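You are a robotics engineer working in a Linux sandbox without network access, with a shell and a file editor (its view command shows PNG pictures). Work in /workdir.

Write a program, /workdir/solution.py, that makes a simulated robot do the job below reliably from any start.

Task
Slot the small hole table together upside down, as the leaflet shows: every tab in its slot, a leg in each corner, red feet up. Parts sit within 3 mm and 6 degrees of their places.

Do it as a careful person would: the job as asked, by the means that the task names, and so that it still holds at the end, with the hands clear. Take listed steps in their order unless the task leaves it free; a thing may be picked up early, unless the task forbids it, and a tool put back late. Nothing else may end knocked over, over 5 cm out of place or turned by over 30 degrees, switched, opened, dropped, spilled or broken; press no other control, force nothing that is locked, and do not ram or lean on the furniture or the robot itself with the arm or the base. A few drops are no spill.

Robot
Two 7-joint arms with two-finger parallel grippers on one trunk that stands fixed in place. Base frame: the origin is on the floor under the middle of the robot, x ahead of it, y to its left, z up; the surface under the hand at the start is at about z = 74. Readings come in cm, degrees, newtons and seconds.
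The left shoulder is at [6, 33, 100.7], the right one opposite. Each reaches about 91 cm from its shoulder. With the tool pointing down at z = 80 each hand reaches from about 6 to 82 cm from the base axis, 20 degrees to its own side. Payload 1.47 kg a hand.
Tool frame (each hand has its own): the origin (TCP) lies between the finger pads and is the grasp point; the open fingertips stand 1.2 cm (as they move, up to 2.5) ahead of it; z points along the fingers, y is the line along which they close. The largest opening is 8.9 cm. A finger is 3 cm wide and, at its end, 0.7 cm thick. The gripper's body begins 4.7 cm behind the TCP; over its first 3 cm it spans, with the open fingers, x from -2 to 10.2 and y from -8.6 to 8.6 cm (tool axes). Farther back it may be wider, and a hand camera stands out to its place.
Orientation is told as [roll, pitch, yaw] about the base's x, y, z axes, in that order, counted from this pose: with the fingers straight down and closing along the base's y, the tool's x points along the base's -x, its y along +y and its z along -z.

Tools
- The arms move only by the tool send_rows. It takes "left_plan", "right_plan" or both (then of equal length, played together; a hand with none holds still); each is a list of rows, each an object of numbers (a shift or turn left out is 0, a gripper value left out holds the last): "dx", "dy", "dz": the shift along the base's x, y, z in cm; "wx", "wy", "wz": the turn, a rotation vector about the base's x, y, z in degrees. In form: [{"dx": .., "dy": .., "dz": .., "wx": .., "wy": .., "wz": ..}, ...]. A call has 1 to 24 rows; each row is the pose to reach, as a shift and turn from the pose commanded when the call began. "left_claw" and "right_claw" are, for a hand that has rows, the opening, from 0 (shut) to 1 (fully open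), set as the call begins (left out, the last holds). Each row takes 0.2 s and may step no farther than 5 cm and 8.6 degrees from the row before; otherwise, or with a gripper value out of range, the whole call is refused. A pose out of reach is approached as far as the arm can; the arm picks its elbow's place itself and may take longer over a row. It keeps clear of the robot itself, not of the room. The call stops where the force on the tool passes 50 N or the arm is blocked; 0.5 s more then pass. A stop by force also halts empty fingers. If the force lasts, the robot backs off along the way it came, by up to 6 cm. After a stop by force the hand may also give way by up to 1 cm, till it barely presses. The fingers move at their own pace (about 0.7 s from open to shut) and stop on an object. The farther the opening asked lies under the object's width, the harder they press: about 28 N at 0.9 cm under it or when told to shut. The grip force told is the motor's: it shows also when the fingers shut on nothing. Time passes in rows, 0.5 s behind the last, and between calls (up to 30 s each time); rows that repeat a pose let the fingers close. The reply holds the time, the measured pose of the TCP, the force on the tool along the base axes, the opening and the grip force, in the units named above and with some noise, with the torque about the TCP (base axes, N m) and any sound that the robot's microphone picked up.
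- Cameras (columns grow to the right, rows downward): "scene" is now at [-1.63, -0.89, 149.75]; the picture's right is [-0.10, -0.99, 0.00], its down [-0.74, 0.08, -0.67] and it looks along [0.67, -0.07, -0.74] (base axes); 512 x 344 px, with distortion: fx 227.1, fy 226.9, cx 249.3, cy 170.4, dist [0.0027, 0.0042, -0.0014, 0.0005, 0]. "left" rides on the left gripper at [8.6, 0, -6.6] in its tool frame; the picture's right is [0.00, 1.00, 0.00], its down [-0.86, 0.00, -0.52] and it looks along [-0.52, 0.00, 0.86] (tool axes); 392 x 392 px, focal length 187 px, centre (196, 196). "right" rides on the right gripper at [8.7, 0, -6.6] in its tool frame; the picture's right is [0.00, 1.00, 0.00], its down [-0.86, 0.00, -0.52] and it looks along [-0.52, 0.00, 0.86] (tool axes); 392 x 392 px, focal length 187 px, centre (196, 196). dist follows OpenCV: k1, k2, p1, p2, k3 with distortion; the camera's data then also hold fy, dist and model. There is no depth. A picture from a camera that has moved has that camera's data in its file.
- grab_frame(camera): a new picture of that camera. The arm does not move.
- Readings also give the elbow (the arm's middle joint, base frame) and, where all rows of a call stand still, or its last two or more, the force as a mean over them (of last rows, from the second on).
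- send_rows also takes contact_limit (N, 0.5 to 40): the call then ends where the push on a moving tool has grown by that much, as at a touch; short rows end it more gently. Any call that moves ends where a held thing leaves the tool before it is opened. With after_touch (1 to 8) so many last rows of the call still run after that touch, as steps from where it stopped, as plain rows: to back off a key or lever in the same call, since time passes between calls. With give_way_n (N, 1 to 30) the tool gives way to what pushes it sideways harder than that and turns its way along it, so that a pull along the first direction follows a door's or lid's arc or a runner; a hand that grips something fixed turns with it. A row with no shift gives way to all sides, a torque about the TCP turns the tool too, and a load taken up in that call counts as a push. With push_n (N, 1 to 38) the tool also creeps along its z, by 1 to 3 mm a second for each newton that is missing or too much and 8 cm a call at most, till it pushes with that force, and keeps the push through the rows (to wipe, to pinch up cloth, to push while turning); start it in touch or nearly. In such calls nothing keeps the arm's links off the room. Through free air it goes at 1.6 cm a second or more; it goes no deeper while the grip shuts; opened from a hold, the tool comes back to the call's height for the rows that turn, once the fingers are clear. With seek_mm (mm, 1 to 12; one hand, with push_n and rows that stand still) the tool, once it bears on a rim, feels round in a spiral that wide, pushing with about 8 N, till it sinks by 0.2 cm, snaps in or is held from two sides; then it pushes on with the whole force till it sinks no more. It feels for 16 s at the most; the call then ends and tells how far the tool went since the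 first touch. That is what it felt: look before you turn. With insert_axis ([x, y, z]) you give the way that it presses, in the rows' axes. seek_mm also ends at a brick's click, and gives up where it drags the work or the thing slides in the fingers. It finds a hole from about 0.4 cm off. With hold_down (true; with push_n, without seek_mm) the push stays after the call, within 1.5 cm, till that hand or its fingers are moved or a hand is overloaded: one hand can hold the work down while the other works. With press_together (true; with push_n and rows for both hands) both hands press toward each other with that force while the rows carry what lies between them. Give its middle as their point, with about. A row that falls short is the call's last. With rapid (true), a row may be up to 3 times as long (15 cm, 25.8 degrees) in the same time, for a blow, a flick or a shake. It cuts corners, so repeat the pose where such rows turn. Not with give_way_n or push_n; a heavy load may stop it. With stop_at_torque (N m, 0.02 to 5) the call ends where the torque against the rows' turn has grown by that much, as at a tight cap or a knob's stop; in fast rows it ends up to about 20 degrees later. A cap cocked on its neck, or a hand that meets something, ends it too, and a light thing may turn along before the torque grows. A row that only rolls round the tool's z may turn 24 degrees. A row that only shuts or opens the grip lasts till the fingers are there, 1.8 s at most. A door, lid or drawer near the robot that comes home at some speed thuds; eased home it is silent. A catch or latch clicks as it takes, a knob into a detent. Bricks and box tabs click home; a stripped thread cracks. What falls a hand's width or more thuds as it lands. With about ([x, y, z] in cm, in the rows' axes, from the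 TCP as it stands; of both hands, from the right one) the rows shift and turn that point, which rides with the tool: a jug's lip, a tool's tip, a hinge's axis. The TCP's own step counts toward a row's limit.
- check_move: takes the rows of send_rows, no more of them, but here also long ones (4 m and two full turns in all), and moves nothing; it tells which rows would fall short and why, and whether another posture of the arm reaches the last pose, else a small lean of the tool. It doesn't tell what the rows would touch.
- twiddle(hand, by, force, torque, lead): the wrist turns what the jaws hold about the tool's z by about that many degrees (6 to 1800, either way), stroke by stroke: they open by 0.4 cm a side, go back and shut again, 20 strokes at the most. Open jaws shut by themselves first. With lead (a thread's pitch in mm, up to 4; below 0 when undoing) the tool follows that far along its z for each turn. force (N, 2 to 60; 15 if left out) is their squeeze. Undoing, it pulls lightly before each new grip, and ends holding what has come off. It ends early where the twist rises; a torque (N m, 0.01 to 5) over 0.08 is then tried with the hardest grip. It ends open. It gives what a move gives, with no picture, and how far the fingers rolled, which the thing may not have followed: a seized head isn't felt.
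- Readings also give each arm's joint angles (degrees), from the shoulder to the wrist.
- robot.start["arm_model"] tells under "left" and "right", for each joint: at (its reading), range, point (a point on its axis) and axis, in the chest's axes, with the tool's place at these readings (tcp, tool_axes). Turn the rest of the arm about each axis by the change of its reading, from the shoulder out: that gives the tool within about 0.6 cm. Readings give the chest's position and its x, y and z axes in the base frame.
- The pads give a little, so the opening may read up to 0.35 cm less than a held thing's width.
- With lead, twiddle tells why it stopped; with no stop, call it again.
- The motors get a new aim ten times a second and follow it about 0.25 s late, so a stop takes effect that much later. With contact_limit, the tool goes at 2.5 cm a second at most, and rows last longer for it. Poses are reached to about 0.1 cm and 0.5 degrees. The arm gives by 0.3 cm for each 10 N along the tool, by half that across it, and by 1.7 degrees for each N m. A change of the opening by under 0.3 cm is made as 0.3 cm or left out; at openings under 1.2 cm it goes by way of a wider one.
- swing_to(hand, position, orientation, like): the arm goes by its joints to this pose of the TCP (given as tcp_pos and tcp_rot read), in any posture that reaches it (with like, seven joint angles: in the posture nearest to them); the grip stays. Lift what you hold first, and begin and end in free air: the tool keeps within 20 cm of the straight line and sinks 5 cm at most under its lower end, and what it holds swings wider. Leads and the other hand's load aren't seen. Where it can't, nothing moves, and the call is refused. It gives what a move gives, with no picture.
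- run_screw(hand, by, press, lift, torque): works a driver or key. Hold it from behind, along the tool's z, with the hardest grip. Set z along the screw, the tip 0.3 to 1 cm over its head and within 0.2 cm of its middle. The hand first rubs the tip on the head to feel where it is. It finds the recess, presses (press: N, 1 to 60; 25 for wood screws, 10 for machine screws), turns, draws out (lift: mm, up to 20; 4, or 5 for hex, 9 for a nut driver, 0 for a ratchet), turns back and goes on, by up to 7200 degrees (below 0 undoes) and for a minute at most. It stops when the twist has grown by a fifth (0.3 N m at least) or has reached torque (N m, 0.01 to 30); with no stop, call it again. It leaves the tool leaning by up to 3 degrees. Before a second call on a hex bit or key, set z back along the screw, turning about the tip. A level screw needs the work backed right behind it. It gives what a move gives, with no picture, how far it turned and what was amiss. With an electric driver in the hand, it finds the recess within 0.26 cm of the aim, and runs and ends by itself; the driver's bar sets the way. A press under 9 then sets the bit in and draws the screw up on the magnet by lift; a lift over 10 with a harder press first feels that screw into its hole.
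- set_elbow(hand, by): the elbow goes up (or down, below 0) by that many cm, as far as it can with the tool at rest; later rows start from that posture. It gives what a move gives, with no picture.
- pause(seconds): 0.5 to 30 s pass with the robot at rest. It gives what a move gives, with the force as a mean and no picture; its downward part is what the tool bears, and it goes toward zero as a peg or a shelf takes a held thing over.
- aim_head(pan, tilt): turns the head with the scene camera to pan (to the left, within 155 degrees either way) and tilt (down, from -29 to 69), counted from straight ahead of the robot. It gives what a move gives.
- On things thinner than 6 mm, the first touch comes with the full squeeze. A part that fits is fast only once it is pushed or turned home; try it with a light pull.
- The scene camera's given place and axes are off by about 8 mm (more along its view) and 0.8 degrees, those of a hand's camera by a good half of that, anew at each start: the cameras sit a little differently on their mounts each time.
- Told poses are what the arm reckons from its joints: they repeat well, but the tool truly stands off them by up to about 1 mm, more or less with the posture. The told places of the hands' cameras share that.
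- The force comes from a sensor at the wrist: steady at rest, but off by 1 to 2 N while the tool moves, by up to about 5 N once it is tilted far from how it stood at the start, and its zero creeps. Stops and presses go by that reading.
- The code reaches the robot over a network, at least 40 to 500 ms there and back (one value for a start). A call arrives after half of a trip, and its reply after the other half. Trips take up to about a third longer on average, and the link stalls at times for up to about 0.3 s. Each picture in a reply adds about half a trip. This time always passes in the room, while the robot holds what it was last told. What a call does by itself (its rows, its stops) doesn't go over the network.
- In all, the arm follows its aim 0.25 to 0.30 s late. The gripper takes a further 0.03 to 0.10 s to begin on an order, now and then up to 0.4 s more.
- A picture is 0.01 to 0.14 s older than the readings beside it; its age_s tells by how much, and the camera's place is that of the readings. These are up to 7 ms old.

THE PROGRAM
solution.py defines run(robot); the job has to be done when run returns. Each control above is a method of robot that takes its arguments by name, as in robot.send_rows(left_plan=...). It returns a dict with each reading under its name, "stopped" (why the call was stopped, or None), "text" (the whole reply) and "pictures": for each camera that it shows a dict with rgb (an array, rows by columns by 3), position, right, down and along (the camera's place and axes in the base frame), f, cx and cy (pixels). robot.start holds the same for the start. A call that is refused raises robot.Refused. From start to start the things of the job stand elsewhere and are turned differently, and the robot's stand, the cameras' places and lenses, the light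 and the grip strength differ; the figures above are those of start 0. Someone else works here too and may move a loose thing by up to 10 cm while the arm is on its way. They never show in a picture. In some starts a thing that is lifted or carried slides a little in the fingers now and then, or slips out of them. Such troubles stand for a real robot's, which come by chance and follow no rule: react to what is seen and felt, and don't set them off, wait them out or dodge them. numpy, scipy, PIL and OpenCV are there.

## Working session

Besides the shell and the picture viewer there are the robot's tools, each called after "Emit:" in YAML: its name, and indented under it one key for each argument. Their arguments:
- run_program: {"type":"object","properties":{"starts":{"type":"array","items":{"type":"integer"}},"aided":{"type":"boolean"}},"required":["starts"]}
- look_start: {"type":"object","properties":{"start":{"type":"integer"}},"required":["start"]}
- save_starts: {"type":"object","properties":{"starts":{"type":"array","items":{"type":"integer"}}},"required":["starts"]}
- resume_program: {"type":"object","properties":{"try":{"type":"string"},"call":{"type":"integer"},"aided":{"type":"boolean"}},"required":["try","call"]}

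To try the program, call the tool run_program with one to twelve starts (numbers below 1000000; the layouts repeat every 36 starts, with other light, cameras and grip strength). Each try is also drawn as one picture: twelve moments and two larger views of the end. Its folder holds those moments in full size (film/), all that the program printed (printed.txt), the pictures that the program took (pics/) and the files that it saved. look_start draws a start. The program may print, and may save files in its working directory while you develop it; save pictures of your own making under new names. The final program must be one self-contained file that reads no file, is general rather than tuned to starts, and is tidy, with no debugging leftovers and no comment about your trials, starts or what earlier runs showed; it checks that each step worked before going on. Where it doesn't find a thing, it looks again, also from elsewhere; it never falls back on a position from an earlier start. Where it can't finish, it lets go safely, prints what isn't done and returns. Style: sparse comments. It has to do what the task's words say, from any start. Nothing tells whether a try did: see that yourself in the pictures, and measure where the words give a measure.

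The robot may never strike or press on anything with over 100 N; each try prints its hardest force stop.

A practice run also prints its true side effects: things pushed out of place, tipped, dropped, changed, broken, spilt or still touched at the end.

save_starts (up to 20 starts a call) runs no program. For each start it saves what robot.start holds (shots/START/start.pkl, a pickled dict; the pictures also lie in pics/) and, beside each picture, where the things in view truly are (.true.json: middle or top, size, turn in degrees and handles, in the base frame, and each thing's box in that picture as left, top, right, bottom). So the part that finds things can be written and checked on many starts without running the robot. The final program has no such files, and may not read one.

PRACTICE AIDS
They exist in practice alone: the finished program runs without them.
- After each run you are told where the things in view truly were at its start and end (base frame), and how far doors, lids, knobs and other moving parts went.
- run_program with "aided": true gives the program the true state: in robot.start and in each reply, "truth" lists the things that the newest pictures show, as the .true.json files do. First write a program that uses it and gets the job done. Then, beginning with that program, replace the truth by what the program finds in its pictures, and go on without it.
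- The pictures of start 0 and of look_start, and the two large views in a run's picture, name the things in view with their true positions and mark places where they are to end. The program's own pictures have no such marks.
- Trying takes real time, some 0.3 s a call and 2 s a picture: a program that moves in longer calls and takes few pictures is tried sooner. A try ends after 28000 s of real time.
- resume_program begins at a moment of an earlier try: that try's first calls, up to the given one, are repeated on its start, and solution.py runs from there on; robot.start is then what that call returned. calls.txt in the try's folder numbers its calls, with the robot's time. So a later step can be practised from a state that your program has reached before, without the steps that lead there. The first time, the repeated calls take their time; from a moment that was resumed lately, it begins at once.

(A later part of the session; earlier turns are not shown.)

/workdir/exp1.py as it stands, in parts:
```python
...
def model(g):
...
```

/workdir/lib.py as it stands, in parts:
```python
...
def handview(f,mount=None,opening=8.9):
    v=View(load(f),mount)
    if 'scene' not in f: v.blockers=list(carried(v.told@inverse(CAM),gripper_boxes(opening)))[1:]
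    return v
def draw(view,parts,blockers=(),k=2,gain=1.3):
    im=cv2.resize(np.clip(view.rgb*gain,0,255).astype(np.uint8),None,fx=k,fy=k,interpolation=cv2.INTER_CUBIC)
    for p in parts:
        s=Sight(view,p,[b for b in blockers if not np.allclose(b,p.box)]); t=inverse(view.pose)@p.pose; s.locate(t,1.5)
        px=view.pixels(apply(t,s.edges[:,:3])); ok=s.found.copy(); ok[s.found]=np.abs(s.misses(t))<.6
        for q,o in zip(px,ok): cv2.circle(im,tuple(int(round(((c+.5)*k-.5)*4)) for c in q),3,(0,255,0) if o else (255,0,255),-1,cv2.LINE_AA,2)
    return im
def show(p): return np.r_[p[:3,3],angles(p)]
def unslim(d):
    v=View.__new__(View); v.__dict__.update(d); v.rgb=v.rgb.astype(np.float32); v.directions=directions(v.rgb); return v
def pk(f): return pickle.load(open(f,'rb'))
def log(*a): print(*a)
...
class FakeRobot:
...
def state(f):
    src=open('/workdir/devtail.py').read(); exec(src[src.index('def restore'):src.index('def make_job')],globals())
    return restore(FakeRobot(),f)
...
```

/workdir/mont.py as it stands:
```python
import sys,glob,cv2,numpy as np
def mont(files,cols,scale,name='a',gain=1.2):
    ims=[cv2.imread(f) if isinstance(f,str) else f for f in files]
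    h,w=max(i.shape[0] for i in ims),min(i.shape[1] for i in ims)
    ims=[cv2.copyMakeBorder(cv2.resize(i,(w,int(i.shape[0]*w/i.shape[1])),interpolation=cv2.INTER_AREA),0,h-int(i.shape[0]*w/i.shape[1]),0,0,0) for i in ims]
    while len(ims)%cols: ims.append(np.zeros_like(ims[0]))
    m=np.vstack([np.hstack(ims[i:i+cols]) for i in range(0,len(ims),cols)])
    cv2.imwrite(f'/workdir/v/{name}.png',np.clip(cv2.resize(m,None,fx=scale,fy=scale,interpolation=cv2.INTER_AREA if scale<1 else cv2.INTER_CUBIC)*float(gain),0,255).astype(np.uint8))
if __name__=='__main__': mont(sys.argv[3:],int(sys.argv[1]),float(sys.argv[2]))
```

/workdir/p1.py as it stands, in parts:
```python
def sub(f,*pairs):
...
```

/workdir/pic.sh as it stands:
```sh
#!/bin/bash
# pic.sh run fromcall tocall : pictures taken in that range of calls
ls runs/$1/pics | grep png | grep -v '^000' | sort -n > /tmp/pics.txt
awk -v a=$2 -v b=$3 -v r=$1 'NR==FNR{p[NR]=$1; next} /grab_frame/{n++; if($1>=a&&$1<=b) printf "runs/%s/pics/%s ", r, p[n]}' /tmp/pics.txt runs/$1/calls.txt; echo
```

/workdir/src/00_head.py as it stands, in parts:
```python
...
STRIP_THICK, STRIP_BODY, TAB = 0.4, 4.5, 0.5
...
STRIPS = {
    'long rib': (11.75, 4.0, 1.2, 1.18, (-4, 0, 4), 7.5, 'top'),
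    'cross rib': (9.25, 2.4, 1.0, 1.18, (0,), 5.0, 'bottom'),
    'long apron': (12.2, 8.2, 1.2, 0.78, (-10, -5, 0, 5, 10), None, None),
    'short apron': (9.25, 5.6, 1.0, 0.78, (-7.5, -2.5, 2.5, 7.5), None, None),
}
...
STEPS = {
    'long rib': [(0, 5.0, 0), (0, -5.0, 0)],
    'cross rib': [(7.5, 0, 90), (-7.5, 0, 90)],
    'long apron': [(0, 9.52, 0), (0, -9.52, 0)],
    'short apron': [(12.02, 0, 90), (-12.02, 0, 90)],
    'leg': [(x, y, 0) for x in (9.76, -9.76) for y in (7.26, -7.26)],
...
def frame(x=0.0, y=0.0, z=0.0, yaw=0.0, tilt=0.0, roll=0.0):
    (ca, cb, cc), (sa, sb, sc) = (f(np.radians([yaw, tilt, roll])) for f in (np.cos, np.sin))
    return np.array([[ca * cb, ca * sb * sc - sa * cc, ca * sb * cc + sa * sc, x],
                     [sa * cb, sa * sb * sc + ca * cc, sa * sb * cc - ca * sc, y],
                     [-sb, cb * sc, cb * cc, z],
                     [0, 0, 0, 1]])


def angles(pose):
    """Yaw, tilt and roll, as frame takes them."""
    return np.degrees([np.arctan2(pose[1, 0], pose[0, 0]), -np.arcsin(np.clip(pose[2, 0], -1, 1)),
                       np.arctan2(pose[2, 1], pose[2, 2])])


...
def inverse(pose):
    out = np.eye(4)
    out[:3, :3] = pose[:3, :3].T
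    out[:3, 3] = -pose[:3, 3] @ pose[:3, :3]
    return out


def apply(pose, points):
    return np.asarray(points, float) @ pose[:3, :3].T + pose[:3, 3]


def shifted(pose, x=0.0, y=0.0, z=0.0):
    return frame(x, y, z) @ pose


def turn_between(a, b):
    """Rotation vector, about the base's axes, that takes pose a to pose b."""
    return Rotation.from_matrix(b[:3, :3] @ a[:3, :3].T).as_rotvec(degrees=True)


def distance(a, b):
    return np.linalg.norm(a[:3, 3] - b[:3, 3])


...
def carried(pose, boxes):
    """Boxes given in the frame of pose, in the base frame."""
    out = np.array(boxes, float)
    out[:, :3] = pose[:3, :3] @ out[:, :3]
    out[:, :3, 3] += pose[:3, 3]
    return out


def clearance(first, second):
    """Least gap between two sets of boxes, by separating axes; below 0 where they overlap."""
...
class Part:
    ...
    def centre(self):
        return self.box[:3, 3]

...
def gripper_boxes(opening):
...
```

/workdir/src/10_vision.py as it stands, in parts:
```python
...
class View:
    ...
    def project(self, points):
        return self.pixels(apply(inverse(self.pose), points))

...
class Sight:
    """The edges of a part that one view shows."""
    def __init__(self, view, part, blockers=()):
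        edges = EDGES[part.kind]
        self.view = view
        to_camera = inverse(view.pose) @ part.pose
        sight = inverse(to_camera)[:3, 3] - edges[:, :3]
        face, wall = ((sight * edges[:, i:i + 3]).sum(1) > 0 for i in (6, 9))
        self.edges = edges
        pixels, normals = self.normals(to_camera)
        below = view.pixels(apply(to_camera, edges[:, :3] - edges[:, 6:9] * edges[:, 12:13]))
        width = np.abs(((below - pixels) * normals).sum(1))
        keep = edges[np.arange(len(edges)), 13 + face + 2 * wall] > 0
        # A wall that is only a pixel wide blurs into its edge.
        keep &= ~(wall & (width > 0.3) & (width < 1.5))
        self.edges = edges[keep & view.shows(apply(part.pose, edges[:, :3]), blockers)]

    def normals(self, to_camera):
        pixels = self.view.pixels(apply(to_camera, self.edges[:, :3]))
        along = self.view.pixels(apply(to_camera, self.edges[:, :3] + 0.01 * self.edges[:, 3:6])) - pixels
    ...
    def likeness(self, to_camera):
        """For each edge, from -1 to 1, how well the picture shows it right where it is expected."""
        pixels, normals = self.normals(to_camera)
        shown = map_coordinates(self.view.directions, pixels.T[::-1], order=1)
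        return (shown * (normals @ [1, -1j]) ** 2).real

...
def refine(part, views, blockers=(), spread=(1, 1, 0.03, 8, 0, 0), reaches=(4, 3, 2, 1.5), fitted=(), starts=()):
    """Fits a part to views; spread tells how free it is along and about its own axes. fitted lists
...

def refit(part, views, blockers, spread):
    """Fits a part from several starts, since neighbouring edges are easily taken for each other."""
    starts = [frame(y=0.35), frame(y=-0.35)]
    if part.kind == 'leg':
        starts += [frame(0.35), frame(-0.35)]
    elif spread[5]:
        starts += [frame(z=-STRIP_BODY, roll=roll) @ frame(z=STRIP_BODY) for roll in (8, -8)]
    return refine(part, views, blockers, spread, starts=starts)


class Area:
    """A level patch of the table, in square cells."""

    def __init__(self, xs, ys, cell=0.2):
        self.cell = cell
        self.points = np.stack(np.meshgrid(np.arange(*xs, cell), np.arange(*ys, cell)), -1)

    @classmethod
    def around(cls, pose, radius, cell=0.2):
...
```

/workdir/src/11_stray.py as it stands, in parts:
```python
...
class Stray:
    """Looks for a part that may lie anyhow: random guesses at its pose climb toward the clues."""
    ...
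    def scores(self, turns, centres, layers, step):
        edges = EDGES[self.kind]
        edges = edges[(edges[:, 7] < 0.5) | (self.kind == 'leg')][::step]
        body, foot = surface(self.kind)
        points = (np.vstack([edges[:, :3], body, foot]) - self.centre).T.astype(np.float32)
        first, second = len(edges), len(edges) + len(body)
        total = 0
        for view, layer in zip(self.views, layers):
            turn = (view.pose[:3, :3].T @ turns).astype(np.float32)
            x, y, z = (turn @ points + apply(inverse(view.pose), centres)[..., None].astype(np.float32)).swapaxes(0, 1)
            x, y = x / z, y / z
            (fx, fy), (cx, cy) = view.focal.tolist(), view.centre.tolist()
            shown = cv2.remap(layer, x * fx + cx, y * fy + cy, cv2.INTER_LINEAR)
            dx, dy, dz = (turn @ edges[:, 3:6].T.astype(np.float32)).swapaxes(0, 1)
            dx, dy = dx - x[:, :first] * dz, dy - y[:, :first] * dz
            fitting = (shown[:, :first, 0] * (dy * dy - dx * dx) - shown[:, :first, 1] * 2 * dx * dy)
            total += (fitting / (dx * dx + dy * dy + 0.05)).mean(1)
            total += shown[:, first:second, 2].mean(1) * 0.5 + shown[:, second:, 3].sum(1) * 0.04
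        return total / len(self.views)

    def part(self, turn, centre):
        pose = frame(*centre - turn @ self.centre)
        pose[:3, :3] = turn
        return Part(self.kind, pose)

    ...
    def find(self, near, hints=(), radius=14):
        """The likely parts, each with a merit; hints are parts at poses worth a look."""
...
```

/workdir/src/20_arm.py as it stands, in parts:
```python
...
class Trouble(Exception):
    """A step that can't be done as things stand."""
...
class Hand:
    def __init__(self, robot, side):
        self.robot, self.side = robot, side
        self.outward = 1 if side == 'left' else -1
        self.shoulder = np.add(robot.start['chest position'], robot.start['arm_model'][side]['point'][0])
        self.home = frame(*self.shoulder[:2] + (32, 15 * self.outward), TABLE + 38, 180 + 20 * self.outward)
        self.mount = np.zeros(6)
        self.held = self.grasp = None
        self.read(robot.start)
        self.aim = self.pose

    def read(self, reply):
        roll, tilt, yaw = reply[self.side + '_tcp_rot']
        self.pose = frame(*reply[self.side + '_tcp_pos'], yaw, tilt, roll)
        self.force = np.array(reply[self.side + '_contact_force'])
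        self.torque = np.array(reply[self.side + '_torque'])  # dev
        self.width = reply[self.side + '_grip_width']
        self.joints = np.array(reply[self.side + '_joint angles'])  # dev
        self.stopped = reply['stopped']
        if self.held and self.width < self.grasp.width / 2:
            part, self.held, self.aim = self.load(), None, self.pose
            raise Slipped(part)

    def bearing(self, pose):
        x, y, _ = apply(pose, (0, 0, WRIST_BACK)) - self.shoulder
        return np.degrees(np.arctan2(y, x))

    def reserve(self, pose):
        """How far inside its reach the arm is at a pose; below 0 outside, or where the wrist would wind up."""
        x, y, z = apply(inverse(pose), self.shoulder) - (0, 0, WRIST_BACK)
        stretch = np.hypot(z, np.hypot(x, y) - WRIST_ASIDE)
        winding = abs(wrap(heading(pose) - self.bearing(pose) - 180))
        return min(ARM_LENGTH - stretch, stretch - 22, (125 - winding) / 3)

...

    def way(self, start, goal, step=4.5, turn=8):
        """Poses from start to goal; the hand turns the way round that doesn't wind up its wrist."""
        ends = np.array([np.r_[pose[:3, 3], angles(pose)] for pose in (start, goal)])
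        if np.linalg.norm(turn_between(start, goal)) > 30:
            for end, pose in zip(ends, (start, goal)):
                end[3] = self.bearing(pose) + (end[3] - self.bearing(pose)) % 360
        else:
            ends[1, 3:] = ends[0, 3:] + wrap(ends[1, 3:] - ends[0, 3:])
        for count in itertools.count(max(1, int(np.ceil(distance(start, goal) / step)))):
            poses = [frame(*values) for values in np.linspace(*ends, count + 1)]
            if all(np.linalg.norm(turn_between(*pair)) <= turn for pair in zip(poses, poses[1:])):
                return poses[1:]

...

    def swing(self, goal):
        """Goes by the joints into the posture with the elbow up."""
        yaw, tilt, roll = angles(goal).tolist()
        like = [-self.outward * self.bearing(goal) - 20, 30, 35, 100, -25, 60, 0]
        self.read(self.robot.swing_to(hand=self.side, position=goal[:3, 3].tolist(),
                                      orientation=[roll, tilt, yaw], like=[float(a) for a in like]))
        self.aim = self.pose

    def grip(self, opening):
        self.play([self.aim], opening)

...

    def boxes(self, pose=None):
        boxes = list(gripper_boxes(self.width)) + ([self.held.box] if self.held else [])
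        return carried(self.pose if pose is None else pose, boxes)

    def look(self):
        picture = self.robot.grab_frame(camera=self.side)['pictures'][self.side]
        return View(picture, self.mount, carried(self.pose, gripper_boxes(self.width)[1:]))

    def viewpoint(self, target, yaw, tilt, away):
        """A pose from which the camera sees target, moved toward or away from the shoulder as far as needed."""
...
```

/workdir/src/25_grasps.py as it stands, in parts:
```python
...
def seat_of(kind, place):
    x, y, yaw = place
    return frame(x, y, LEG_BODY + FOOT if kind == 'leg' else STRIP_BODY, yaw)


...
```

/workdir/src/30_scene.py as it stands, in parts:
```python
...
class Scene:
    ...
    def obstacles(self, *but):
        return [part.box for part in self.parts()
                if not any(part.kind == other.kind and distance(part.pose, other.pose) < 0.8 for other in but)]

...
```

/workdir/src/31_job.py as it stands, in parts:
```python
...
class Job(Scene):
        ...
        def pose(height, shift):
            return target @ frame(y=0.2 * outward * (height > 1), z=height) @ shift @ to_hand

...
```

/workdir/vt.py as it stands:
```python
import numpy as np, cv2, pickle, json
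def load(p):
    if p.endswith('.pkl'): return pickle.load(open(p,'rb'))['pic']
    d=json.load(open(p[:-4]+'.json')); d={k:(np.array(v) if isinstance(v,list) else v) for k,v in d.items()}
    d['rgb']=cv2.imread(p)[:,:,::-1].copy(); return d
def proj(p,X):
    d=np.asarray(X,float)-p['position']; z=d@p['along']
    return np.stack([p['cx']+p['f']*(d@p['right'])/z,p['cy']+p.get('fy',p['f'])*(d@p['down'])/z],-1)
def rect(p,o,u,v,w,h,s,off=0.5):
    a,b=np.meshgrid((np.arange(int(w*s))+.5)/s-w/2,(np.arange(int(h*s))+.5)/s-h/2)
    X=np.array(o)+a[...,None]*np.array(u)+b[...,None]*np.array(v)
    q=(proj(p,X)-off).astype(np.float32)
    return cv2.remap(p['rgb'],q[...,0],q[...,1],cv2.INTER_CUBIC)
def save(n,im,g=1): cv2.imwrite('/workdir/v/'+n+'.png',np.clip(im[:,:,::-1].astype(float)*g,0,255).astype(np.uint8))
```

```bash
cd /workdir && ls runs/02*/final.pkl; ls runs/025*/search*.pkl | wc -l; cat > t15.py <<'E'
from lib import *
def lean(r): return frame(z=-STRIP_BODY,roll=r)@frame(z=STRIP_BODY)
ALL=[(k,seat_of(k,p)) for k in STEPS for p in STEPS[k]]
def register(views,plate,fitted):
    for v in views:
        s=refine(plate,[v],(),(0.15,0.15,0.15,0.3,0.3,0.3),(3,2,1.5),fitted=fitted)
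        print('  reg',show(inverse(plate.pose)@s.pose),round(s.support,2),s.count)
        if s.count>150: v.told=plate.pose@inverse(s.pose)@v.told
for f in sorted(glob.glob('runs/02[25]*/final.pkl')):
    d=pk(f); views=[unslim(v) for v in d['views']]; plate=Part('plate',d['plate']); print(f)
    register(views,plate,ALL)
    parts=[Part(k,plate.pose@s) for k,s in ALL]
    for p in parts:
        bl=[q.box for q in parts if q is not p]+[plate.box]
        if p.kind=='leg':
            s=refine(p,views,bl,(0.01,0.01,0,0.1,0.1,0.1),(2,1.5)); u=refine(p,views,bl,(0.01,0.01,0,0.1,0.1,0.1),(2,1.5),starts=[frame(z=0.55)])
            print('  ',p.kind,round(s.support,2),s.count,round(u.support,2)); continue
        sights=[Sight(v,p,bl) for v in views]
        sc=[np.concatenate([s.likeness(inverse(s.view.pose)@p.pose@lean(r)) for s in sights]).mean() for r in range(-10,11,2)]
        s=refine(p,views,bl,(0.01,0.01,0.01,0,0,0),(2,1.5))
        cs=[refine(Part(p.kind,p.pose@lean(r)),views,bl,(0.005,0.005,0.005,0,0,0),(1.5,)).support for r in range(-10,11,2)]
        print('  ',p.kind[:9].ljust(9),round(s.support,2),np.rint(100*np.array(sc)).astype(int),np.rint(100*np.array(cs)).astype(int))
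E
time python3 t15.py
```

```text
runs/022_start15/final.pkl
runs/022_start41/final.pkl
runs/025_start40/final.pkl
runs/025_start75/final.pkl
runs/025_start83/final.pkl
71
runs/022_start15/final.pkl
  reg [-0.02  0.    0.06  0.01  0.22  0.04] 0.81 884
  reg [-0.01 -0.01  0.01 -0.02  0.24  0.14] 0.79 915
  reg [ 0.01  0.01  0.05 -0.02  0.06  0.04] 0.78 837
  reg [0.02 0.02 0.02 0.08 0.16 0.07] 0.78 821
   long rib  0.74 [15 21 32 35 40 61 39 39 42 30 21] [28 31 38 41 30 74 33 43 43 22 26]
   long rib  0.82 [20 27 40 38 46 69 39 38 34 19 15] [24 25 41 34 34 82 30 44 32 28 27]
   cross rib 0.81 [13 21 36 34 41 63 32 37 37 17  8] [18 16 37 35 29 81 24 45 39 21 22]
   cross rib 0.87 [ 4 12 31 33 31 64 37 36 38 21 13] [27 32 41 47 33 87 27 39 39 26 18]
   long apro 0.79 [17 20 28 39 53 69 48 38 33 18 11] [24 23 31 36 35 80 36 34 31 20 19]
   long apro 0.83 [18 18 29 34 38 58 38 34 34 19 21] [34 37 38 44 39 82 41 38 41 30 31]
   short apr 0.82 [12 21 37 46 56 76 55 48 35 24 17] [20 25 27 31 26 81 31 42 29 27 23]
   short apr 0.82 [21 25 35 43 50 69 51 44 36 22 15] [25 31 33 39 37 80 35 30 30 32 26]
   leg 0.66 79 0.66
   leg 0.68 114 0.68
   leg 0.7 87 0.7
   leg 0.73 116 0.73
runs/022_start41/final.pkl
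  reg [-0.04 -0.    0.04 -0.03  0.13  0.03] 0.7 754
  reg [ 0.01 -0.02  0.01 -0.03  0.19 -0.23] 0.72 818
  reg [ 0.    0.01  0.02 -0.    0.08 -0.06] 0.76 807
  reg [-0.    0.    0.02  0.03  0.1  -0.06] 0.71 718
  reg [ 0.02 -0.01  0.02 -0.06  0.15 -0.14] 0.69 720
   long rib  0.81 [18 24 39 43 47 68 52 41 43 32 19] [24 22 33 45 29 81 34 29 45 19 18]
   long rib  0.77 [20 28 39 39 45 64 47 38 36 23 17] [20 18 35 36 31 77 32 40 45 21 22]
   cross rib 0.84 [13 24 36 37 44 67 47 39 39 24 10] [19 18 36 40 27 84 29 43 58 22 23]
   cross rib 0.86 [ 8 20 36 38 42 67 48 39 38 25 13] [23 27 51 49 28 85 29 37 44 17 17]
   long apro 0.2 [49 47 28 15 14 15 16 15 16 17 15] [36 27 16 21 20 19 19 19 17 19 11]
   long apro 0.75 [19 23 36 42 51 65 45 40 33 24 24] [26 25 39 36 36 76 39 34 47 27 30]
   short apr 0.74 [12 27 38 46 58 72 55 47 34 22 13] [16 20 37 19 27 73 31 32 21 20 17]
   short apr 0.91 [17 24 38 44 56 73 53 45 39 22 11] [26 17 38 32 37 89 31 33 25 24 23]
   leg 0.68 119 0.68
   leg 0.69 152 0.69
   leg 0.49 62 0.49
   leg 0.58 115 0.58
runs/025_start40/final.pkl
  reg [ 0.01  0.04  0.02 -0.07 -0.01 -0.02] 0.74 766
  reg [-0.    0.    0.02 -0.01 -0.07  0.04] 0.81 926
  reg [ 0.   -0.02  0.04 -0.01  0.09  0.06] 0.77 807
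  reg [-0.01 -0.    0.06 -0.04  0.    0.1 ] 0.78 841
  reg [ 0.   -0.02  0.03 -0.01  0.08 -0.03] 0.79 832
   long rib  0.72 [23 30 41 45 51 68 50 45 42 33 21] [25 23 40 39 27 73 29 36 38 23 22]
   long rib  0.82 [25 30 43 43 50 70 49 44 40 27 20] [27 20 38 34 33 82 35 40 44 29 28]
   cross rib 0.8 [14 26 38 38 46 67 40 40 39 23  8] [17 16 38 28 22 80 21 38 42 22 17]
   cross rib 0.86 [10 25 41 42 44 69 48 42 41 25 15] [23 24 51 44 30 85 28 41 43 20 21]
   long apro 0.81 [19 25 40 44 50 67 51 41 36 26 19] [25 21 34 36 30 81 34 31 40 22 21]
   long apro 0.78 [21 24 40 45 54 68 50 48 41 29 30] [29 25 38 38 38 78 42 41 45 25 32]
   short apr 0.86 [18 30 44 52 64 80 63 57 44 31 27] [26 26 31 29 35 85 39 38 32 24 28]
   short apr 0.74 [25 32 39 48 53 67 52 44 39 26 17] [22 24 29 29 31 75 37 29 31 20 20]
   leg 0.61 98 0.61
   leg 0.75 150 0.75
   leg 0.73 124 0.73
   leg 0.69 148 0.69
runs/025_start75/final.pkl
  reg [-0.01 -0.03  0.03 -0.05 -0.18 -0.11] 0.74 795
  reg [-0.    0.   -0.01  0.02 -0.11 -0.15] 0.72 819
  reg [-0.02  0.01  0.01  0.03 -0.13 -0.07] 0.72 794
  reg [ 0.02  0.04 -0.01 -0.   -0.08 -0.13] 0.72 786
  reg [ 0.03 -0.06  0.03  0.   -0.3  -0.2 ] 0.74 824
   long rib  0.78 [14 17 33 36 38 63 44 32 35 26 19] [28 20 35 48 25 78 34 31 42 20 23]
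   long rib  0.77 [16 26 37 32 40 63 40 36 32 19 15] [21 23 38 35 29 77 29 45 40 24 28]
   cross rib 0.85 [12 19 39 38 39 64 39 33 35 18  7] [15 18 33 43 31 85 34 40 45 24 19]
   cross rib 0.77 [10 19 35 36 38 64 43 36 37 24 14] [19 19 35 41 23 78 23 30 31 16 11]
   long apro 0.83 [17 25 34 42 56 71 53 39 36 25 16] [21 26 32 27 42 82 38 38 34 28 26]
   long apro 0.75 [16 18 32 34 41 61 42 30 26 17 15] [25 28 34 39 35 75 32 29 42 24 29]
   short apr 0.21 [ 6  6  8 10 12 17 30 41 37 62 61] [17 18 22 22 26 21 16 41 28 67 71]
   short apr 0.82 [23 28 42 42 55 71 53 42 36 28 19] [14 14 27 25 22 82 34 29 23 20 23]
   leg 0.71 161 0.71
   leg 0.61 146 0.61
   leg 0.68 113 0.68
   leg 0.74 116 0.74
runs/025_start83/final.pkl
  reg [-0.   -0.   -0.01 -0.05 -0.02  0.12] 0.71 761
  reg [ 0.    0.01  0.01  0.04  0.1  -0.07] 0.71 810
  reg [ 0.    0.01  0.02 -0.09  0.19 -0.06] 0.73 753
  reg [ 0.    0.01  0.04  0.01  0.04 -0.01] 0.69 819
  reg [ 0.   -0.01  0.04  0.03  0.11 -0.1 ] 0.73 747
   long rib  0.77 [12 24 34 39 42 60 50 40 37 33 21] [17 21 40 43 28 75 29 24 42 19 20]
   long rib  0.74 [20 36 42 43 51 66 50 43 37 31 20] [13 20 41 23 19 74 28 39 40 23 24]
   cross rib 0.78 [17 32 42 45 50 65 48 41 39 31 14] [13 16 37 36 22 79 27 34 49 24 21]
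   cross rib 0.67 [12 23 32 35 36 55 40 38 36 30 17] [19 20 36 31 18 68 19 26 33 16 11]
   long apro 0.88 [22 34 47 50 61 73 54 45 37 29 12] [28 23 45 28 40 88 31 33 37 28 27]
   long apro 0.72 [23 31 36 42 51 65 52 42 35 28 20] [25 22 38 32 33 71 28 28 39 25 28]
   short apr 0.72 [18 25 35 40 47 57 45 37 34 26 23] [27 24 31 30 32 72 36 28 38 24 21]
   short apr 0.79 [25 36 49 54 60 71 52 52 45 35 21] [18 16 34 18 30 79 24 27 29 15 11]
   leg 0.61 133 0.61
   leg 0.52 132 0.52
   leg 0.69 102 0.69
   leg 0.63 122 0.63
real	0m10.467s
user	0m9.425s
sys	0m0.133s
```

```bash
cd /workdir && cat > t16.py <<'E'
from lib import *
from mont import mont
import subprocess
fs=subprocess.getoutput('./pic.sh 025_start84 223 240').split(); print(fs)
J=state('runs/025_start84/state0222.pkl'); h=J.hands[0]
p=[q for q in J.loose if q.kind=='cross rib' and q.pose[1,3]>-15][0]
ims=[]
for f in fs[:3]:
    v=handview(f,h.mount,2.2)
    s=refit(p,[v],J.obstacles(p),(0.4,0.4,0.01,3,0,0)); print(show(inverse(p.pose)@s.pose),s.support,s.count)
    ims.append(draw(v,[p],J.obstacles(),k=2)[:700,200:580,::-1])
mont(ims,3,1,gain=1)
E
python3 t16.py
```

```text
['runs/025_start84/pics/264_left.png', 'runs/025_start84/pics/267_left.png', 'runs/025_start84/pics/270_left.png', 'runs/025_start84/pics/274_left.png']
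[ 0.12  0.04  0.   -0.06  0.   -0.  ] 0.8656716417910447 116
[-0.05  0.05 -0.   -0.09  0.   -0.  ] 0.8253968253968254 52
[-0.06  0.03 -0.   -0.06  0.   -0.  ] 0.7377049180327869 45
```

View /workdir/v/a.png

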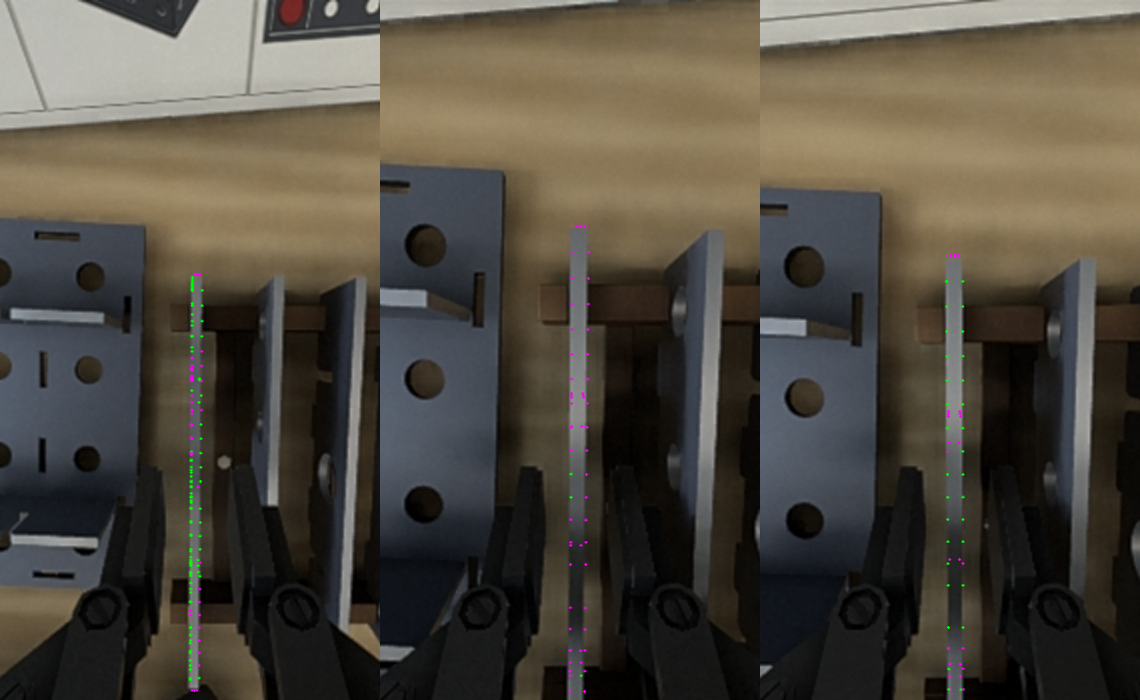

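```bash
cd /workdir && rm -rf src_v4 && cp -r src src_v4 && cat p1.py && python3 - <<'E'
from p1 import sub
sub('20_arm.py',
"""        self.shoulder = np.add(robot.start['chest position'], robot.start['arm_model'][side]['point'][0])
""","""        model = robot.start['arm_model'][side]
        self.pivots = np.add(robot.start['chest position'], model['point'])
        self.axes = model['axis'] / np.linalg.norm(model['axis'], axis=1, keepdims=True)
        self.limits = np.transpose(model['range'])
        self.shoulder = self.pivots[0]
""",
"""        self.aim = self.pose

    def read(""","""        self.aim, self.first_pose, self.first_joints = self.pose, self.pose, self.joints

    def read(""",
"self.joints = np.array(reply[self.side + '_joint angles'])  # dev","self.joints = np.array(reply[self.side + '_joint angles'])",
"""    def way(self, start""","""    def forward(self, joints):
        \"\"\"The hand's pose at these joint angles, and how it shifts and turns with each of them.\"\"\"
        turns = Rotation.from_rotvec(self.axes * (joints - self.first_joints)[:, None], degrees=True).as_matrix()
        link, lines = frame(), []
        for pivot, axis, turn in zip(self.pivots, self.axes, turns):
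            lines.append((apply(link, pivot), link[:3, :3] @ axis))
            link = link @ np.block([[turn, (pivot - turn @ pivot)[:, None]], [0, 0, 0, 1]])
        pose, (pivots, axes) = link @ self.first_pose, np.swapaxes(lines, 0, 1)
        return pose, np.c_[np.radians(np.cross(axes, pose[:3, 3] - pivots)), axes].T

    def posture(self, pose):
        \"\"\"Joint angles, with the elbow up and short of their limits, that reach a pose; or None.\"\"\"
        for wrist in ((-25, 60, 0), (0, 110, 100), (0, 110, -100)):
            joints = usual = np.array([-self.outward * self.bearing(pose) - 20, 30, 35, 100, *wrist])
            for step in range(30):
                reached, slopes = self.forward(joints)
                miss = np.r_[(pose - reached)[:3, 3], turn_between(reached, pose)]
                if step > 8 and np.abs(miss).max() < 0.3:
                    return joints
                drift = 0.2 * (usual - joints) * (np.arange(7) < 3) * (step < 6)
                change = drift + slopes.T @ np.linalg.solve(slopes @ slopes.T + 0.002 * np.eye(6), miss - slopes @ drift)
                joints = np.clip(joints + change / max(1, np.abs(change).max() / 30), *self.limits + [[8], [-8]])
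        return None

    def cramped(self):
        \"\"\"Whether the wrist has flipped over or a joint is near its limit.\"\"\"
        return self.joints[5] < 0 or np.abs(self.limits - self.joints).min() < 15

    def way(self, start""",
("    def swing(self, goal):","    def grip(self"),
'''    def swing(self, goal, obstacles):
        """Goes by the joints into a good posture: at one go, or else in short stages."""
        posture = self.posture(goal)
        if posture is None:
            raise Trouble('a pose was out of reach')
        try:
            return self.swing_to(goal, posture)
        except self.robot.Refused:
            postures = np.linspace(self.joints, posture, int(np.abs(posture - self.joints).max() / 30) + 2)[1:]
        poses = [self.forward(joints)[0] for joints in postures[:-1]] + [goal]
        log('   STAGES', len(poses), self.joints, posture, [round(clearance(self.boxes(pose), obstacles)) for pose in poses])
        if min(clearance(self.boxes(pose), obstacles) for pose in poses) < 3:
            raise Trouble('the arm had no room to unwind')
        for pose, joints in zip(poses, postures):
            self.swing_to(pose, joints)

    def swing_to(self, pose, joints):
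        self.read(self.robot.swing_to(hand=self.side, position=pose[:3, 3].tolist(),
                                      orientation=angles(pose)[::-1].tolist(), like=joints.tolist()))
        self.aim = self.pose

''',
("    def boxes(self, pose=None):","    def look(self"),
'''    def boxes(self, pose=None):
        """The gripper and its load, with room for the load to slide down in the fingers."""
        pose = self.pose if pose is None else pose
        boxes = list(carried(pose, gripper_boxes(self.width)))
        for sag in (0, 0.8 if self.held.kind == 'leg' else 2) if self.held else ():
            boxes += list(carried(shifted(pose, z=-sag), [self.held.box]))
        return boxes

''')
E
cat > t17.py <<'E'
from lib import *
J=state('runs/025_start84/state0387.pkl'); R=FakeRobot(); R.start=J.robot.start
for h,g in zip(J.hands,Job(R).hands):
    h.first_pose,h.first_joints=g.first_pose,g.first_joints
    print(show(h.forward(h.joints)[0]),show(h.pose))
    t=time.time(); q=h.posture(h.home); print(q,time.time()-t)
    print([round(h.forward(j)[0][2,3]) for j in np.linspace(h.joints,q,10)])
h=J.hands[0]
for p in (frame(43.09,-27.65,109,0,-59.7),frame(43.09,-27.65,85,0,-59.7),frame(43,24.5,79,90,25),frame(63.7,-3.9,91,177,25),frame(75,0,80,180,0)):
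    t=time.time(); print(h.posture(p),round(h.reserve(p),1),round(time.time()-t,3))
rng=np.random.default_rng(0); tab=collections.Counter()
for i in range(400):
    p=frame(rng.uniform(38,85),rng.uniform(-35,45),rng.uniform(77,90),rng.uniform(0,360),rng.uniform(-60,60),rng.uniform(-30,30)*(i%2))
    q=h.posture(p); tab[(h.reserve(p)>1,None if q is None else bool(q[5]>0))]+=1
print(tab)
E
python3 t17.py
```

```text
def sub(f,*pairs):
    s=open('/workdir/src/'+f).read()
    for a,b in zip(pairs[::2],pairs[1::2]):
        if isinstance(a,tuple):
            i=s.index(a[0]); j=s.index(a[1],i+1); s=s[:i]+b+s[j:]
        else:
            assert s.count(a)==1,(s.count(a),a); s=s.replace(a,b)
    open('/workdir/src/'+f,'w').write(s)
[  37.98   48.    112.07 -159.96    0.07   -0.05] [  38.01   48.05  112.08 -160.      0.1    -0.1 ]
[-56.75 -25.86  23.45 114.19   9.99  89.77 -15.51] 0.004469871520996094
[112, 110, 114, 122, 128, 130, 128, 122, 117, 112]
[ 64.9    2.93  86.84 177.99  24.88   0.22] [ 64.88   3.05  86.81 178.    24.9    0.2 ]
[-56.71 -25.81  23.5  114.09  10.04  89.79 -15.39] 0.004076242446899414
[87, 89, 92, 95, 99, 103, 107, 109, 111, 112]
[ 54.84  35.91  29.86  69.85 -78.35  78.51 -83.36] 6.5 0.004
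[ 56.8   50.81  23.08  80.23 -89.22  69.21 -58.95] 6.8 0.004
[ -73.92   17.15   75.41  149.08   18.62   27.34 -105.87] 7.5 0.004
[ 17.66  33.29  22.49  90.06 -38.28  42.72  56.49] 11.4 0.004
None -4.1 0.032
Counter({(np.False_, None): 158, (np.True_, True): 139, (np.False_, True): 90, (np.True_, False): 10, (np.False_, False): 3})
```

```bash
cd /workdir && python3 - <<'E'
from p1 import sub
sub('10_vision.py',
"""        keep &= ~(wall & (width > 0.3) & (width < 1.5))
""","""        keep &= ~(wall & (width > 0.3) & (width < 1.5))
        # Seen edge on, a strip shows only its top.
        if part.kind in STRIPS:
            keep &= (np.abs(sight[:, 1]) > 0.06 * np.linalg.norm(sight, axis=1)) | (edges[:, 2] > -0.01)
""",
("def refit(part","class Area"),
'''def leaning(roll):
    return frame(z=-STRIP_BODY, roll=roll) @ frame(z=STRIP_BODY)


def refit(part, views, blockers, spread):
    """Fits a part from several starts, since neighbouring edges are easily taken for each other."""
    starts = [frame(y=0.35), frame(y=-0.35)]
    if part.kind == 'leg':
        starts += [frame(0.35), frame(-0.35)]
    else:
        starts += [leaning(roll) for roll in (8, -8) if spread[5]]
        starts += [frame(x) for x in (0.7, -0.7, 1.4, -1.4, 2.1, -2.1) if spread[0] > 0.3]
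    return refine(part, views, blockers, spread, starts=starts)


def presence(part, views, blockers):
    """How well the views show a part in its place, from -1 to 1, and by what angle it leans there.
    None if they show too little of that place."""
    sights = [Sight(view, part, blockers) for view in views]
    if sum(len(sight.edges) for sight in sights) < 40:
        return None
    return max((np.concatenate([sight.likeness(inverse(sight.view.pose) @ part.pose @ leaning(roll))
                                for sight in sights]).mean(), roll) for roll in range(-12, 13) if part.kind != 'leg' or not roll)


''')
sub('11_stray.py',"x, y = x / z, y / z","x, y = x / np.maximum(z, 1), y / np.maximum(z, 1)")
E
cat > t15.py <<'E'
from lib import *
ALL=[(k,seat_of(k,p)) for k in STEPS for p in STEPS[k]]
def register(views,plate,fitted):
    for v in views:
        s=refine(plate,[v],(),(0.15,0.15,0.15,0.3,0.3,0.3),(3,2,1.5),fitted=fitted)
        if s.count>150: v.told=plate.pose@inverse(s.pose)@v.told
def f2(x): return 'None' if x is None else '%.2f/%d'%x
for f in sorted(glob.glob('runs/02[25]*/final.pkl')):
    d=pk(f); views=[unslim(v) for v in d['views']]; plate=Part('plate',d['plate']); print(f)
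    register(views,plate,ALL)
    parts=[Part(k,plate.pose@s) for k,s in ALL]
    print(*[f2(presence(p,views,[q.box for q in parts if q is not p]+[plate.box])) for p in parts])
    for v in views[:3]: print('  one',*[f2(presence(p,[v],[q.box for q in parts if q is not p]+[plate.box])) for p in parts])
for f in sorted(glob.glob('runs/025*/search*.pkl'))[::6]:
    d=pk(f); views=[unslim(v) for v in d['views']]; known=[Part(*p) for p in d['known']]; plate=known[0]
    if np.linalg.norm((d['spot']-plate.centre)[:2])>16: continue
    fitted=[(k,s) for k,s in ALL if any(q.kind==k and distance(q.pose,plate.pose@s)<1 for q in known)]
    register(views,plate,fitted); out=[]
    for k,s in ALL:
        p=Part(k,plate.pose@s); isin=any(s is t for _,t in fitted)
        out.append(('*' if isin else '')+f2(presence(p,views,[q.box for q in known if distance(q.pose,p.pose)>1])))
    print(f[9:],*out)
E
python3 t15.py
```

```text
runs/022_start15/final.pkl
0.61/0 0.69/0 0.63/0 0.64/0 0.68/0 0.58/0 0.75/0 0.67/0 0.67/0 0.74/0 0.72/0 0.68/0
  one 0.59/0 0.67/0 0.67/0 0.76/0 0.69/0 0.63/0 0.74/0 0.81/0 None None 0.65/0 0.68/0
  one 0.60/0 0.62/0 0.58/0 0.62/0 0.67/0 0.61/0 0.74/0 0.64/0 None 0.83/0 None 0.72/0
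  one 0.56/0 0.73/0 0.73/0 0.54/0 0.71/0 0.64/0 0.81/0 0.63/0 0.67/0 0.73/0 None None
runs/022_start41/final.pkl
0.65/0 0.64/0 0.67/0 0.67/0 0.60/-12 0.65/0 0.73/0 0.70/0 0.64/0 0.72/0 0.59/0 0.66/0
  one 0.58/0 0.61/0 0.69/0 0.65/0 0.49/-12 0.64/0 0.75/0 0.79/0 None None 0.61/0 0.61/0
  one 0.52/0 0.57/0 0.60/0 0.63/0 0.69/-12 0.62/0 0.72/0 0.70/0 None 0.82/0 None 0.69/0
  one 0.84/0 0.72/0 0.63/0 0.72/0 0.65/-12 0.63/0 None 0.70/0 0.60/0 0.71/0 None None
runs/025_start40/final.pkl
0.68/0 0.70/0 0.67/0 0.69/0 0.67/0 0.68/0 0.78/0 0.68/0 0.69/0 0.74/0 0.69/0 0.73/0
  one 0.83/0 0.78/0 0.76/0 0.70/0 0.69/0 0.73/0 0.80/0 0.71/0 None None 0.56/0 0.75/0
  one 0.62/0 0.65/0 0.58/0 0.65/0 0.72/0 0.68/0 0.80/0 0.68/0 None 0.81/0 None 0.76/0
  one 0.61/0 0.68/0 0.63/0 0.71/0 0.68/0 0.74/0 0.76/0 0.79/0 0.69/0 0.75/0 None None
runs/025_start75/final.pkl
0.63/0 0.63/0 0.64/0 0.64/0 0.72/0 0.63/0 0.67/9 0.77/0 0.65/0 0.61/0 0.66/0 0.67/0
  one 0.79/0 0.73/0 0.70/0 0.63/0 0.79/0 0.73/0 0.61/9 None None 0.52/0 None 0.65/0
  one 0.56/0 0.56/0 0.59/0 0.61/0 0.69/0 0.62/0 0.64/9 0.73/-1 0.69/0 0.64/0 None None
  one 0.62/0 0.67/0 0.67/0 0.65/0 0.65/0 0.68/0 0.54/9 None 0.55/0 None 0.60/0 None
runs/025_start83/final.pkl
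0.60/0 0.64/0 0.65/0 0.55/0 0.73/0 0.64/0 0.59/0 0.71/0 0.64/0 0.70/0 0.66/0 0.66/0
  one 0.78/0 0.60/0 0.68/0 0.57/0 0.79/-1 0.78/0 0.62/0 None None 0.64/0 None 0.55/0
  one 0.51/0 0.53/0 0.64/0 0.45/0 0.73/-1 0.70/0 0.64/0 0.67/-1 0.72/0 0.76/0 None None
  one 0.55/1 0.77/0 0.66/0 0.54/0 0.71/0 0.75/0 0.62/-1 None 0.61/0 None 0.65/0 None
start40/search0141.pkl 0.73/0 0.10/5 0.00/-2 0.03/-12 0.12/-1 0.13/7 0.10/11 0.03/12 0.07/0 -0.02/0 0.11/0 -0.02/0
start41/search0687.pkl *0.65/0 *0.58/0 *0.69/0 *0.57/0 *0.73/0 *0.61/0 *0.71/0 *0.42/0 *0.79/0 *0.66/0 *None 0.45/0
start41/search0928.pkl *0.62/0 *0.63/0 *0.67/0 *0.65/0 *0.65/0 *0.55/0 *0.78/0 *0.54/0 *0.73/0 *0.71/0 *0.66/0 0.04/0
start41/search1271.pkl *0.68/0 *0.62/0 *0.69/0 *0.58/0 *0.62/0 *0.51/0 *0.72/0 *0.41/0 *0.63/0 *0.74/0 *0.70/0 0.45/0
start41/search2032.pkl *0.59/0 *0.63/0 *0.61/0 *0.60/0 0.56/0 *0.62/0 *0.65/0 *0.61/0 *0.55/0 *0.77/0 *0.65/0 0.05/0
start75/search0127.pkl *0.63/0 0.03/1 0.07/9 0.03/-2 0.10/-6 0.05/-6 0.09/3 0.10/6 0.02/0 -0.00/0 0.01/0 -0.01/0
```

```bash
cd /workdir && cat > t18.py <<'E'
exec(open('t15.py').read().split("for f in sorted")[0])
from mont import mont
d=pk('runs/025_start41/search0687.pkl'); views=[unslim(v) for v in d['views']]; known=[Part(*p) for p in d['known']]; plate=known[0]
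fitted=[(k,s) for k,s in ALL if any(q.kind==k and distance(q.pose,plate.pose@s)<1 for q in known)]
register(views,plate,fitted)
p=Part('leg',plate.pose@ALL[-1][1]); print(show(p.pose))
bl=[q.box for q in known]
for z in (-0.3,0,0.2,0.4,0.55,0.7): print(z,f2(presence(Part('leg',shifted(p.pose,z=z)),views,bl)))
ims=[]
for v in views:
    im=draw(v,[p],bl,k=4,gain=2); c=(v.project(p.centre[None])[0]*4).astype(int); im=np.pad(im,((200,200),(200,200),(0,0))); ims.append(im[c[1]:c[1]+400,c[0]:c[0]+400,::-1])
mont([i for i in ims if i.shape[:2]==(400,400)],3,1,gain=1)
E
python3 t18.py
```

```text
[63.41 -7.18 85.6  75.81 -0.    0.  ]
-0.3 0.40/0
0 0.45/0
0.2 0.55/0
0.4 0.56/0
0.55 0.52/0
0.7 0.50/0
```

View /workdir/v/a.png

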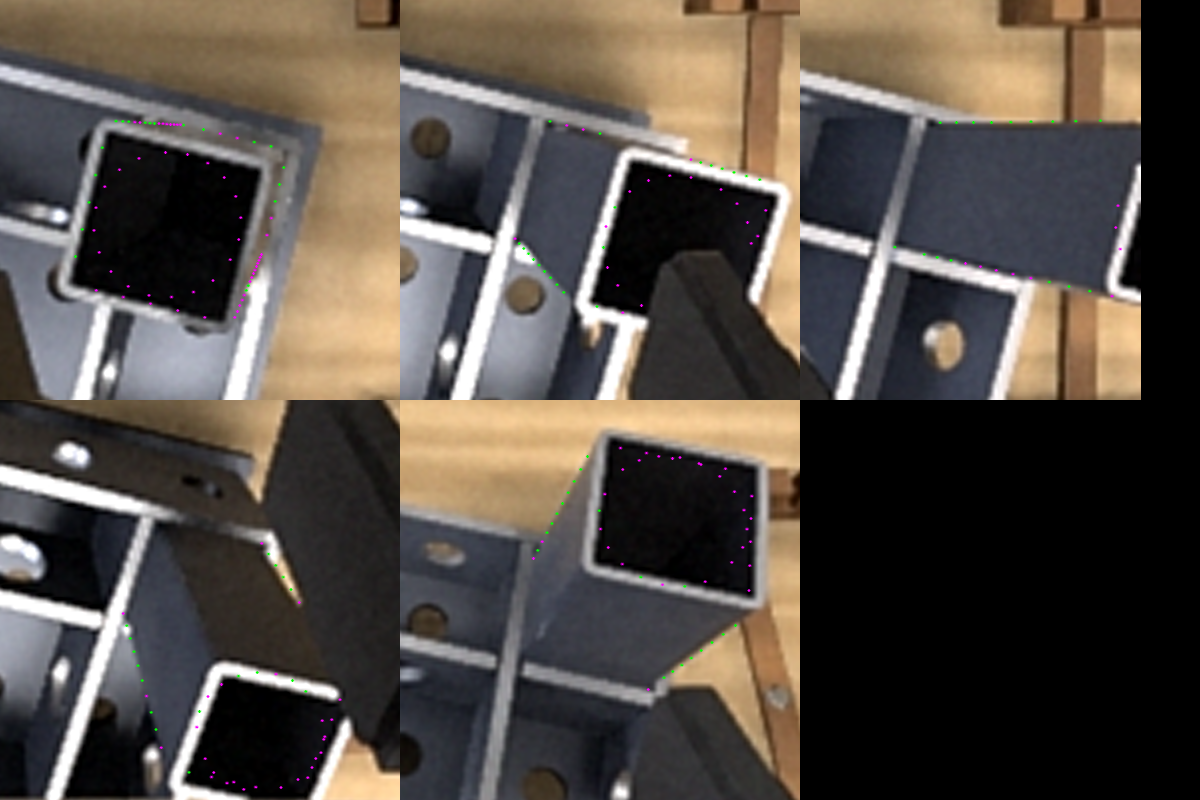

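```bash
cd /workdir && ls runs/025_start41/search05* runs/025_start41/search04*; cat > t18.py <<'E'
from lib import *
from mont import mont
d=pk(sys.argv[1]); views=[unslim(v) for v in d['views']]; known=[Part(*p) for p in d['known']]
J=Job(FakeRobot()); J.area=Area.__new__(Area); J.area.__dict__=d['area']; J.room=d['room']
S=Stray(d['kind'],views,known,J.on_table); t=time.time(); found=S.find(d['spot'],[Part(*p) for p in d['hints']]); print(time.time()-t)
for p in sorted(S.found,key=lambda p:-p.merit)[:6]: print(show(p.pose),p.centre,round(p.support,2),p.count,round(p.score,2),round(p.merit,2))
p=max(S.found,key=lambda p:p.merit); bl=[q.box for q in known]; ims=[]
for v in views:
    im=draw(v,[p],bl,k=2,gain=1.6); c=np.clip((v.project(p.centre[None])[0]*2).astype(int),0,783); im=np.pad(im,((200,200),(200,200),(0,0))); ims.append(im[c[1]:c[1]+400,c[0]:c[0]+400,::-1])
mont(ims,3,0.8,gain=1)
E
python3 t18.py $(ls runs/025_start41/search05* | head -1)
```

```text
runs/025_start41/search0508.pkl
5.378467798233032
[  42.73   28.97   76.16 -101.3    87.02  -47.53] [39.48 33.4  75.97] 0.71 177 0.93 0.47
[ 42.71  29.    76.48  25.52 -73.63 100.51] [39.51 33.46 76.76] 0.42 101 0.76 0.14
[ 35.38  38.1   78.94  35.38 -23.51 -89.52] [38.58 33.63 78.89] 0.37 65 0.63 0.08
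[  42.55   28.81   76.98 -174.04   76.69 -120.42] [39.36 33.24 77.62] 0.31 72 0.76 0.07
[ 36.38  38.62  75.96 156.14 -66.   146.94] [39.02 34.17 77.83] 0.32 61 0.62 0.06
[  35.32   37.6    75.83 -141.57   -9.67  112.16] [38.76 33.83 77.88] 0.3 62 0.66 0.06ls: cannot access 'runs/025_start41/search04*': No such file or directory
```

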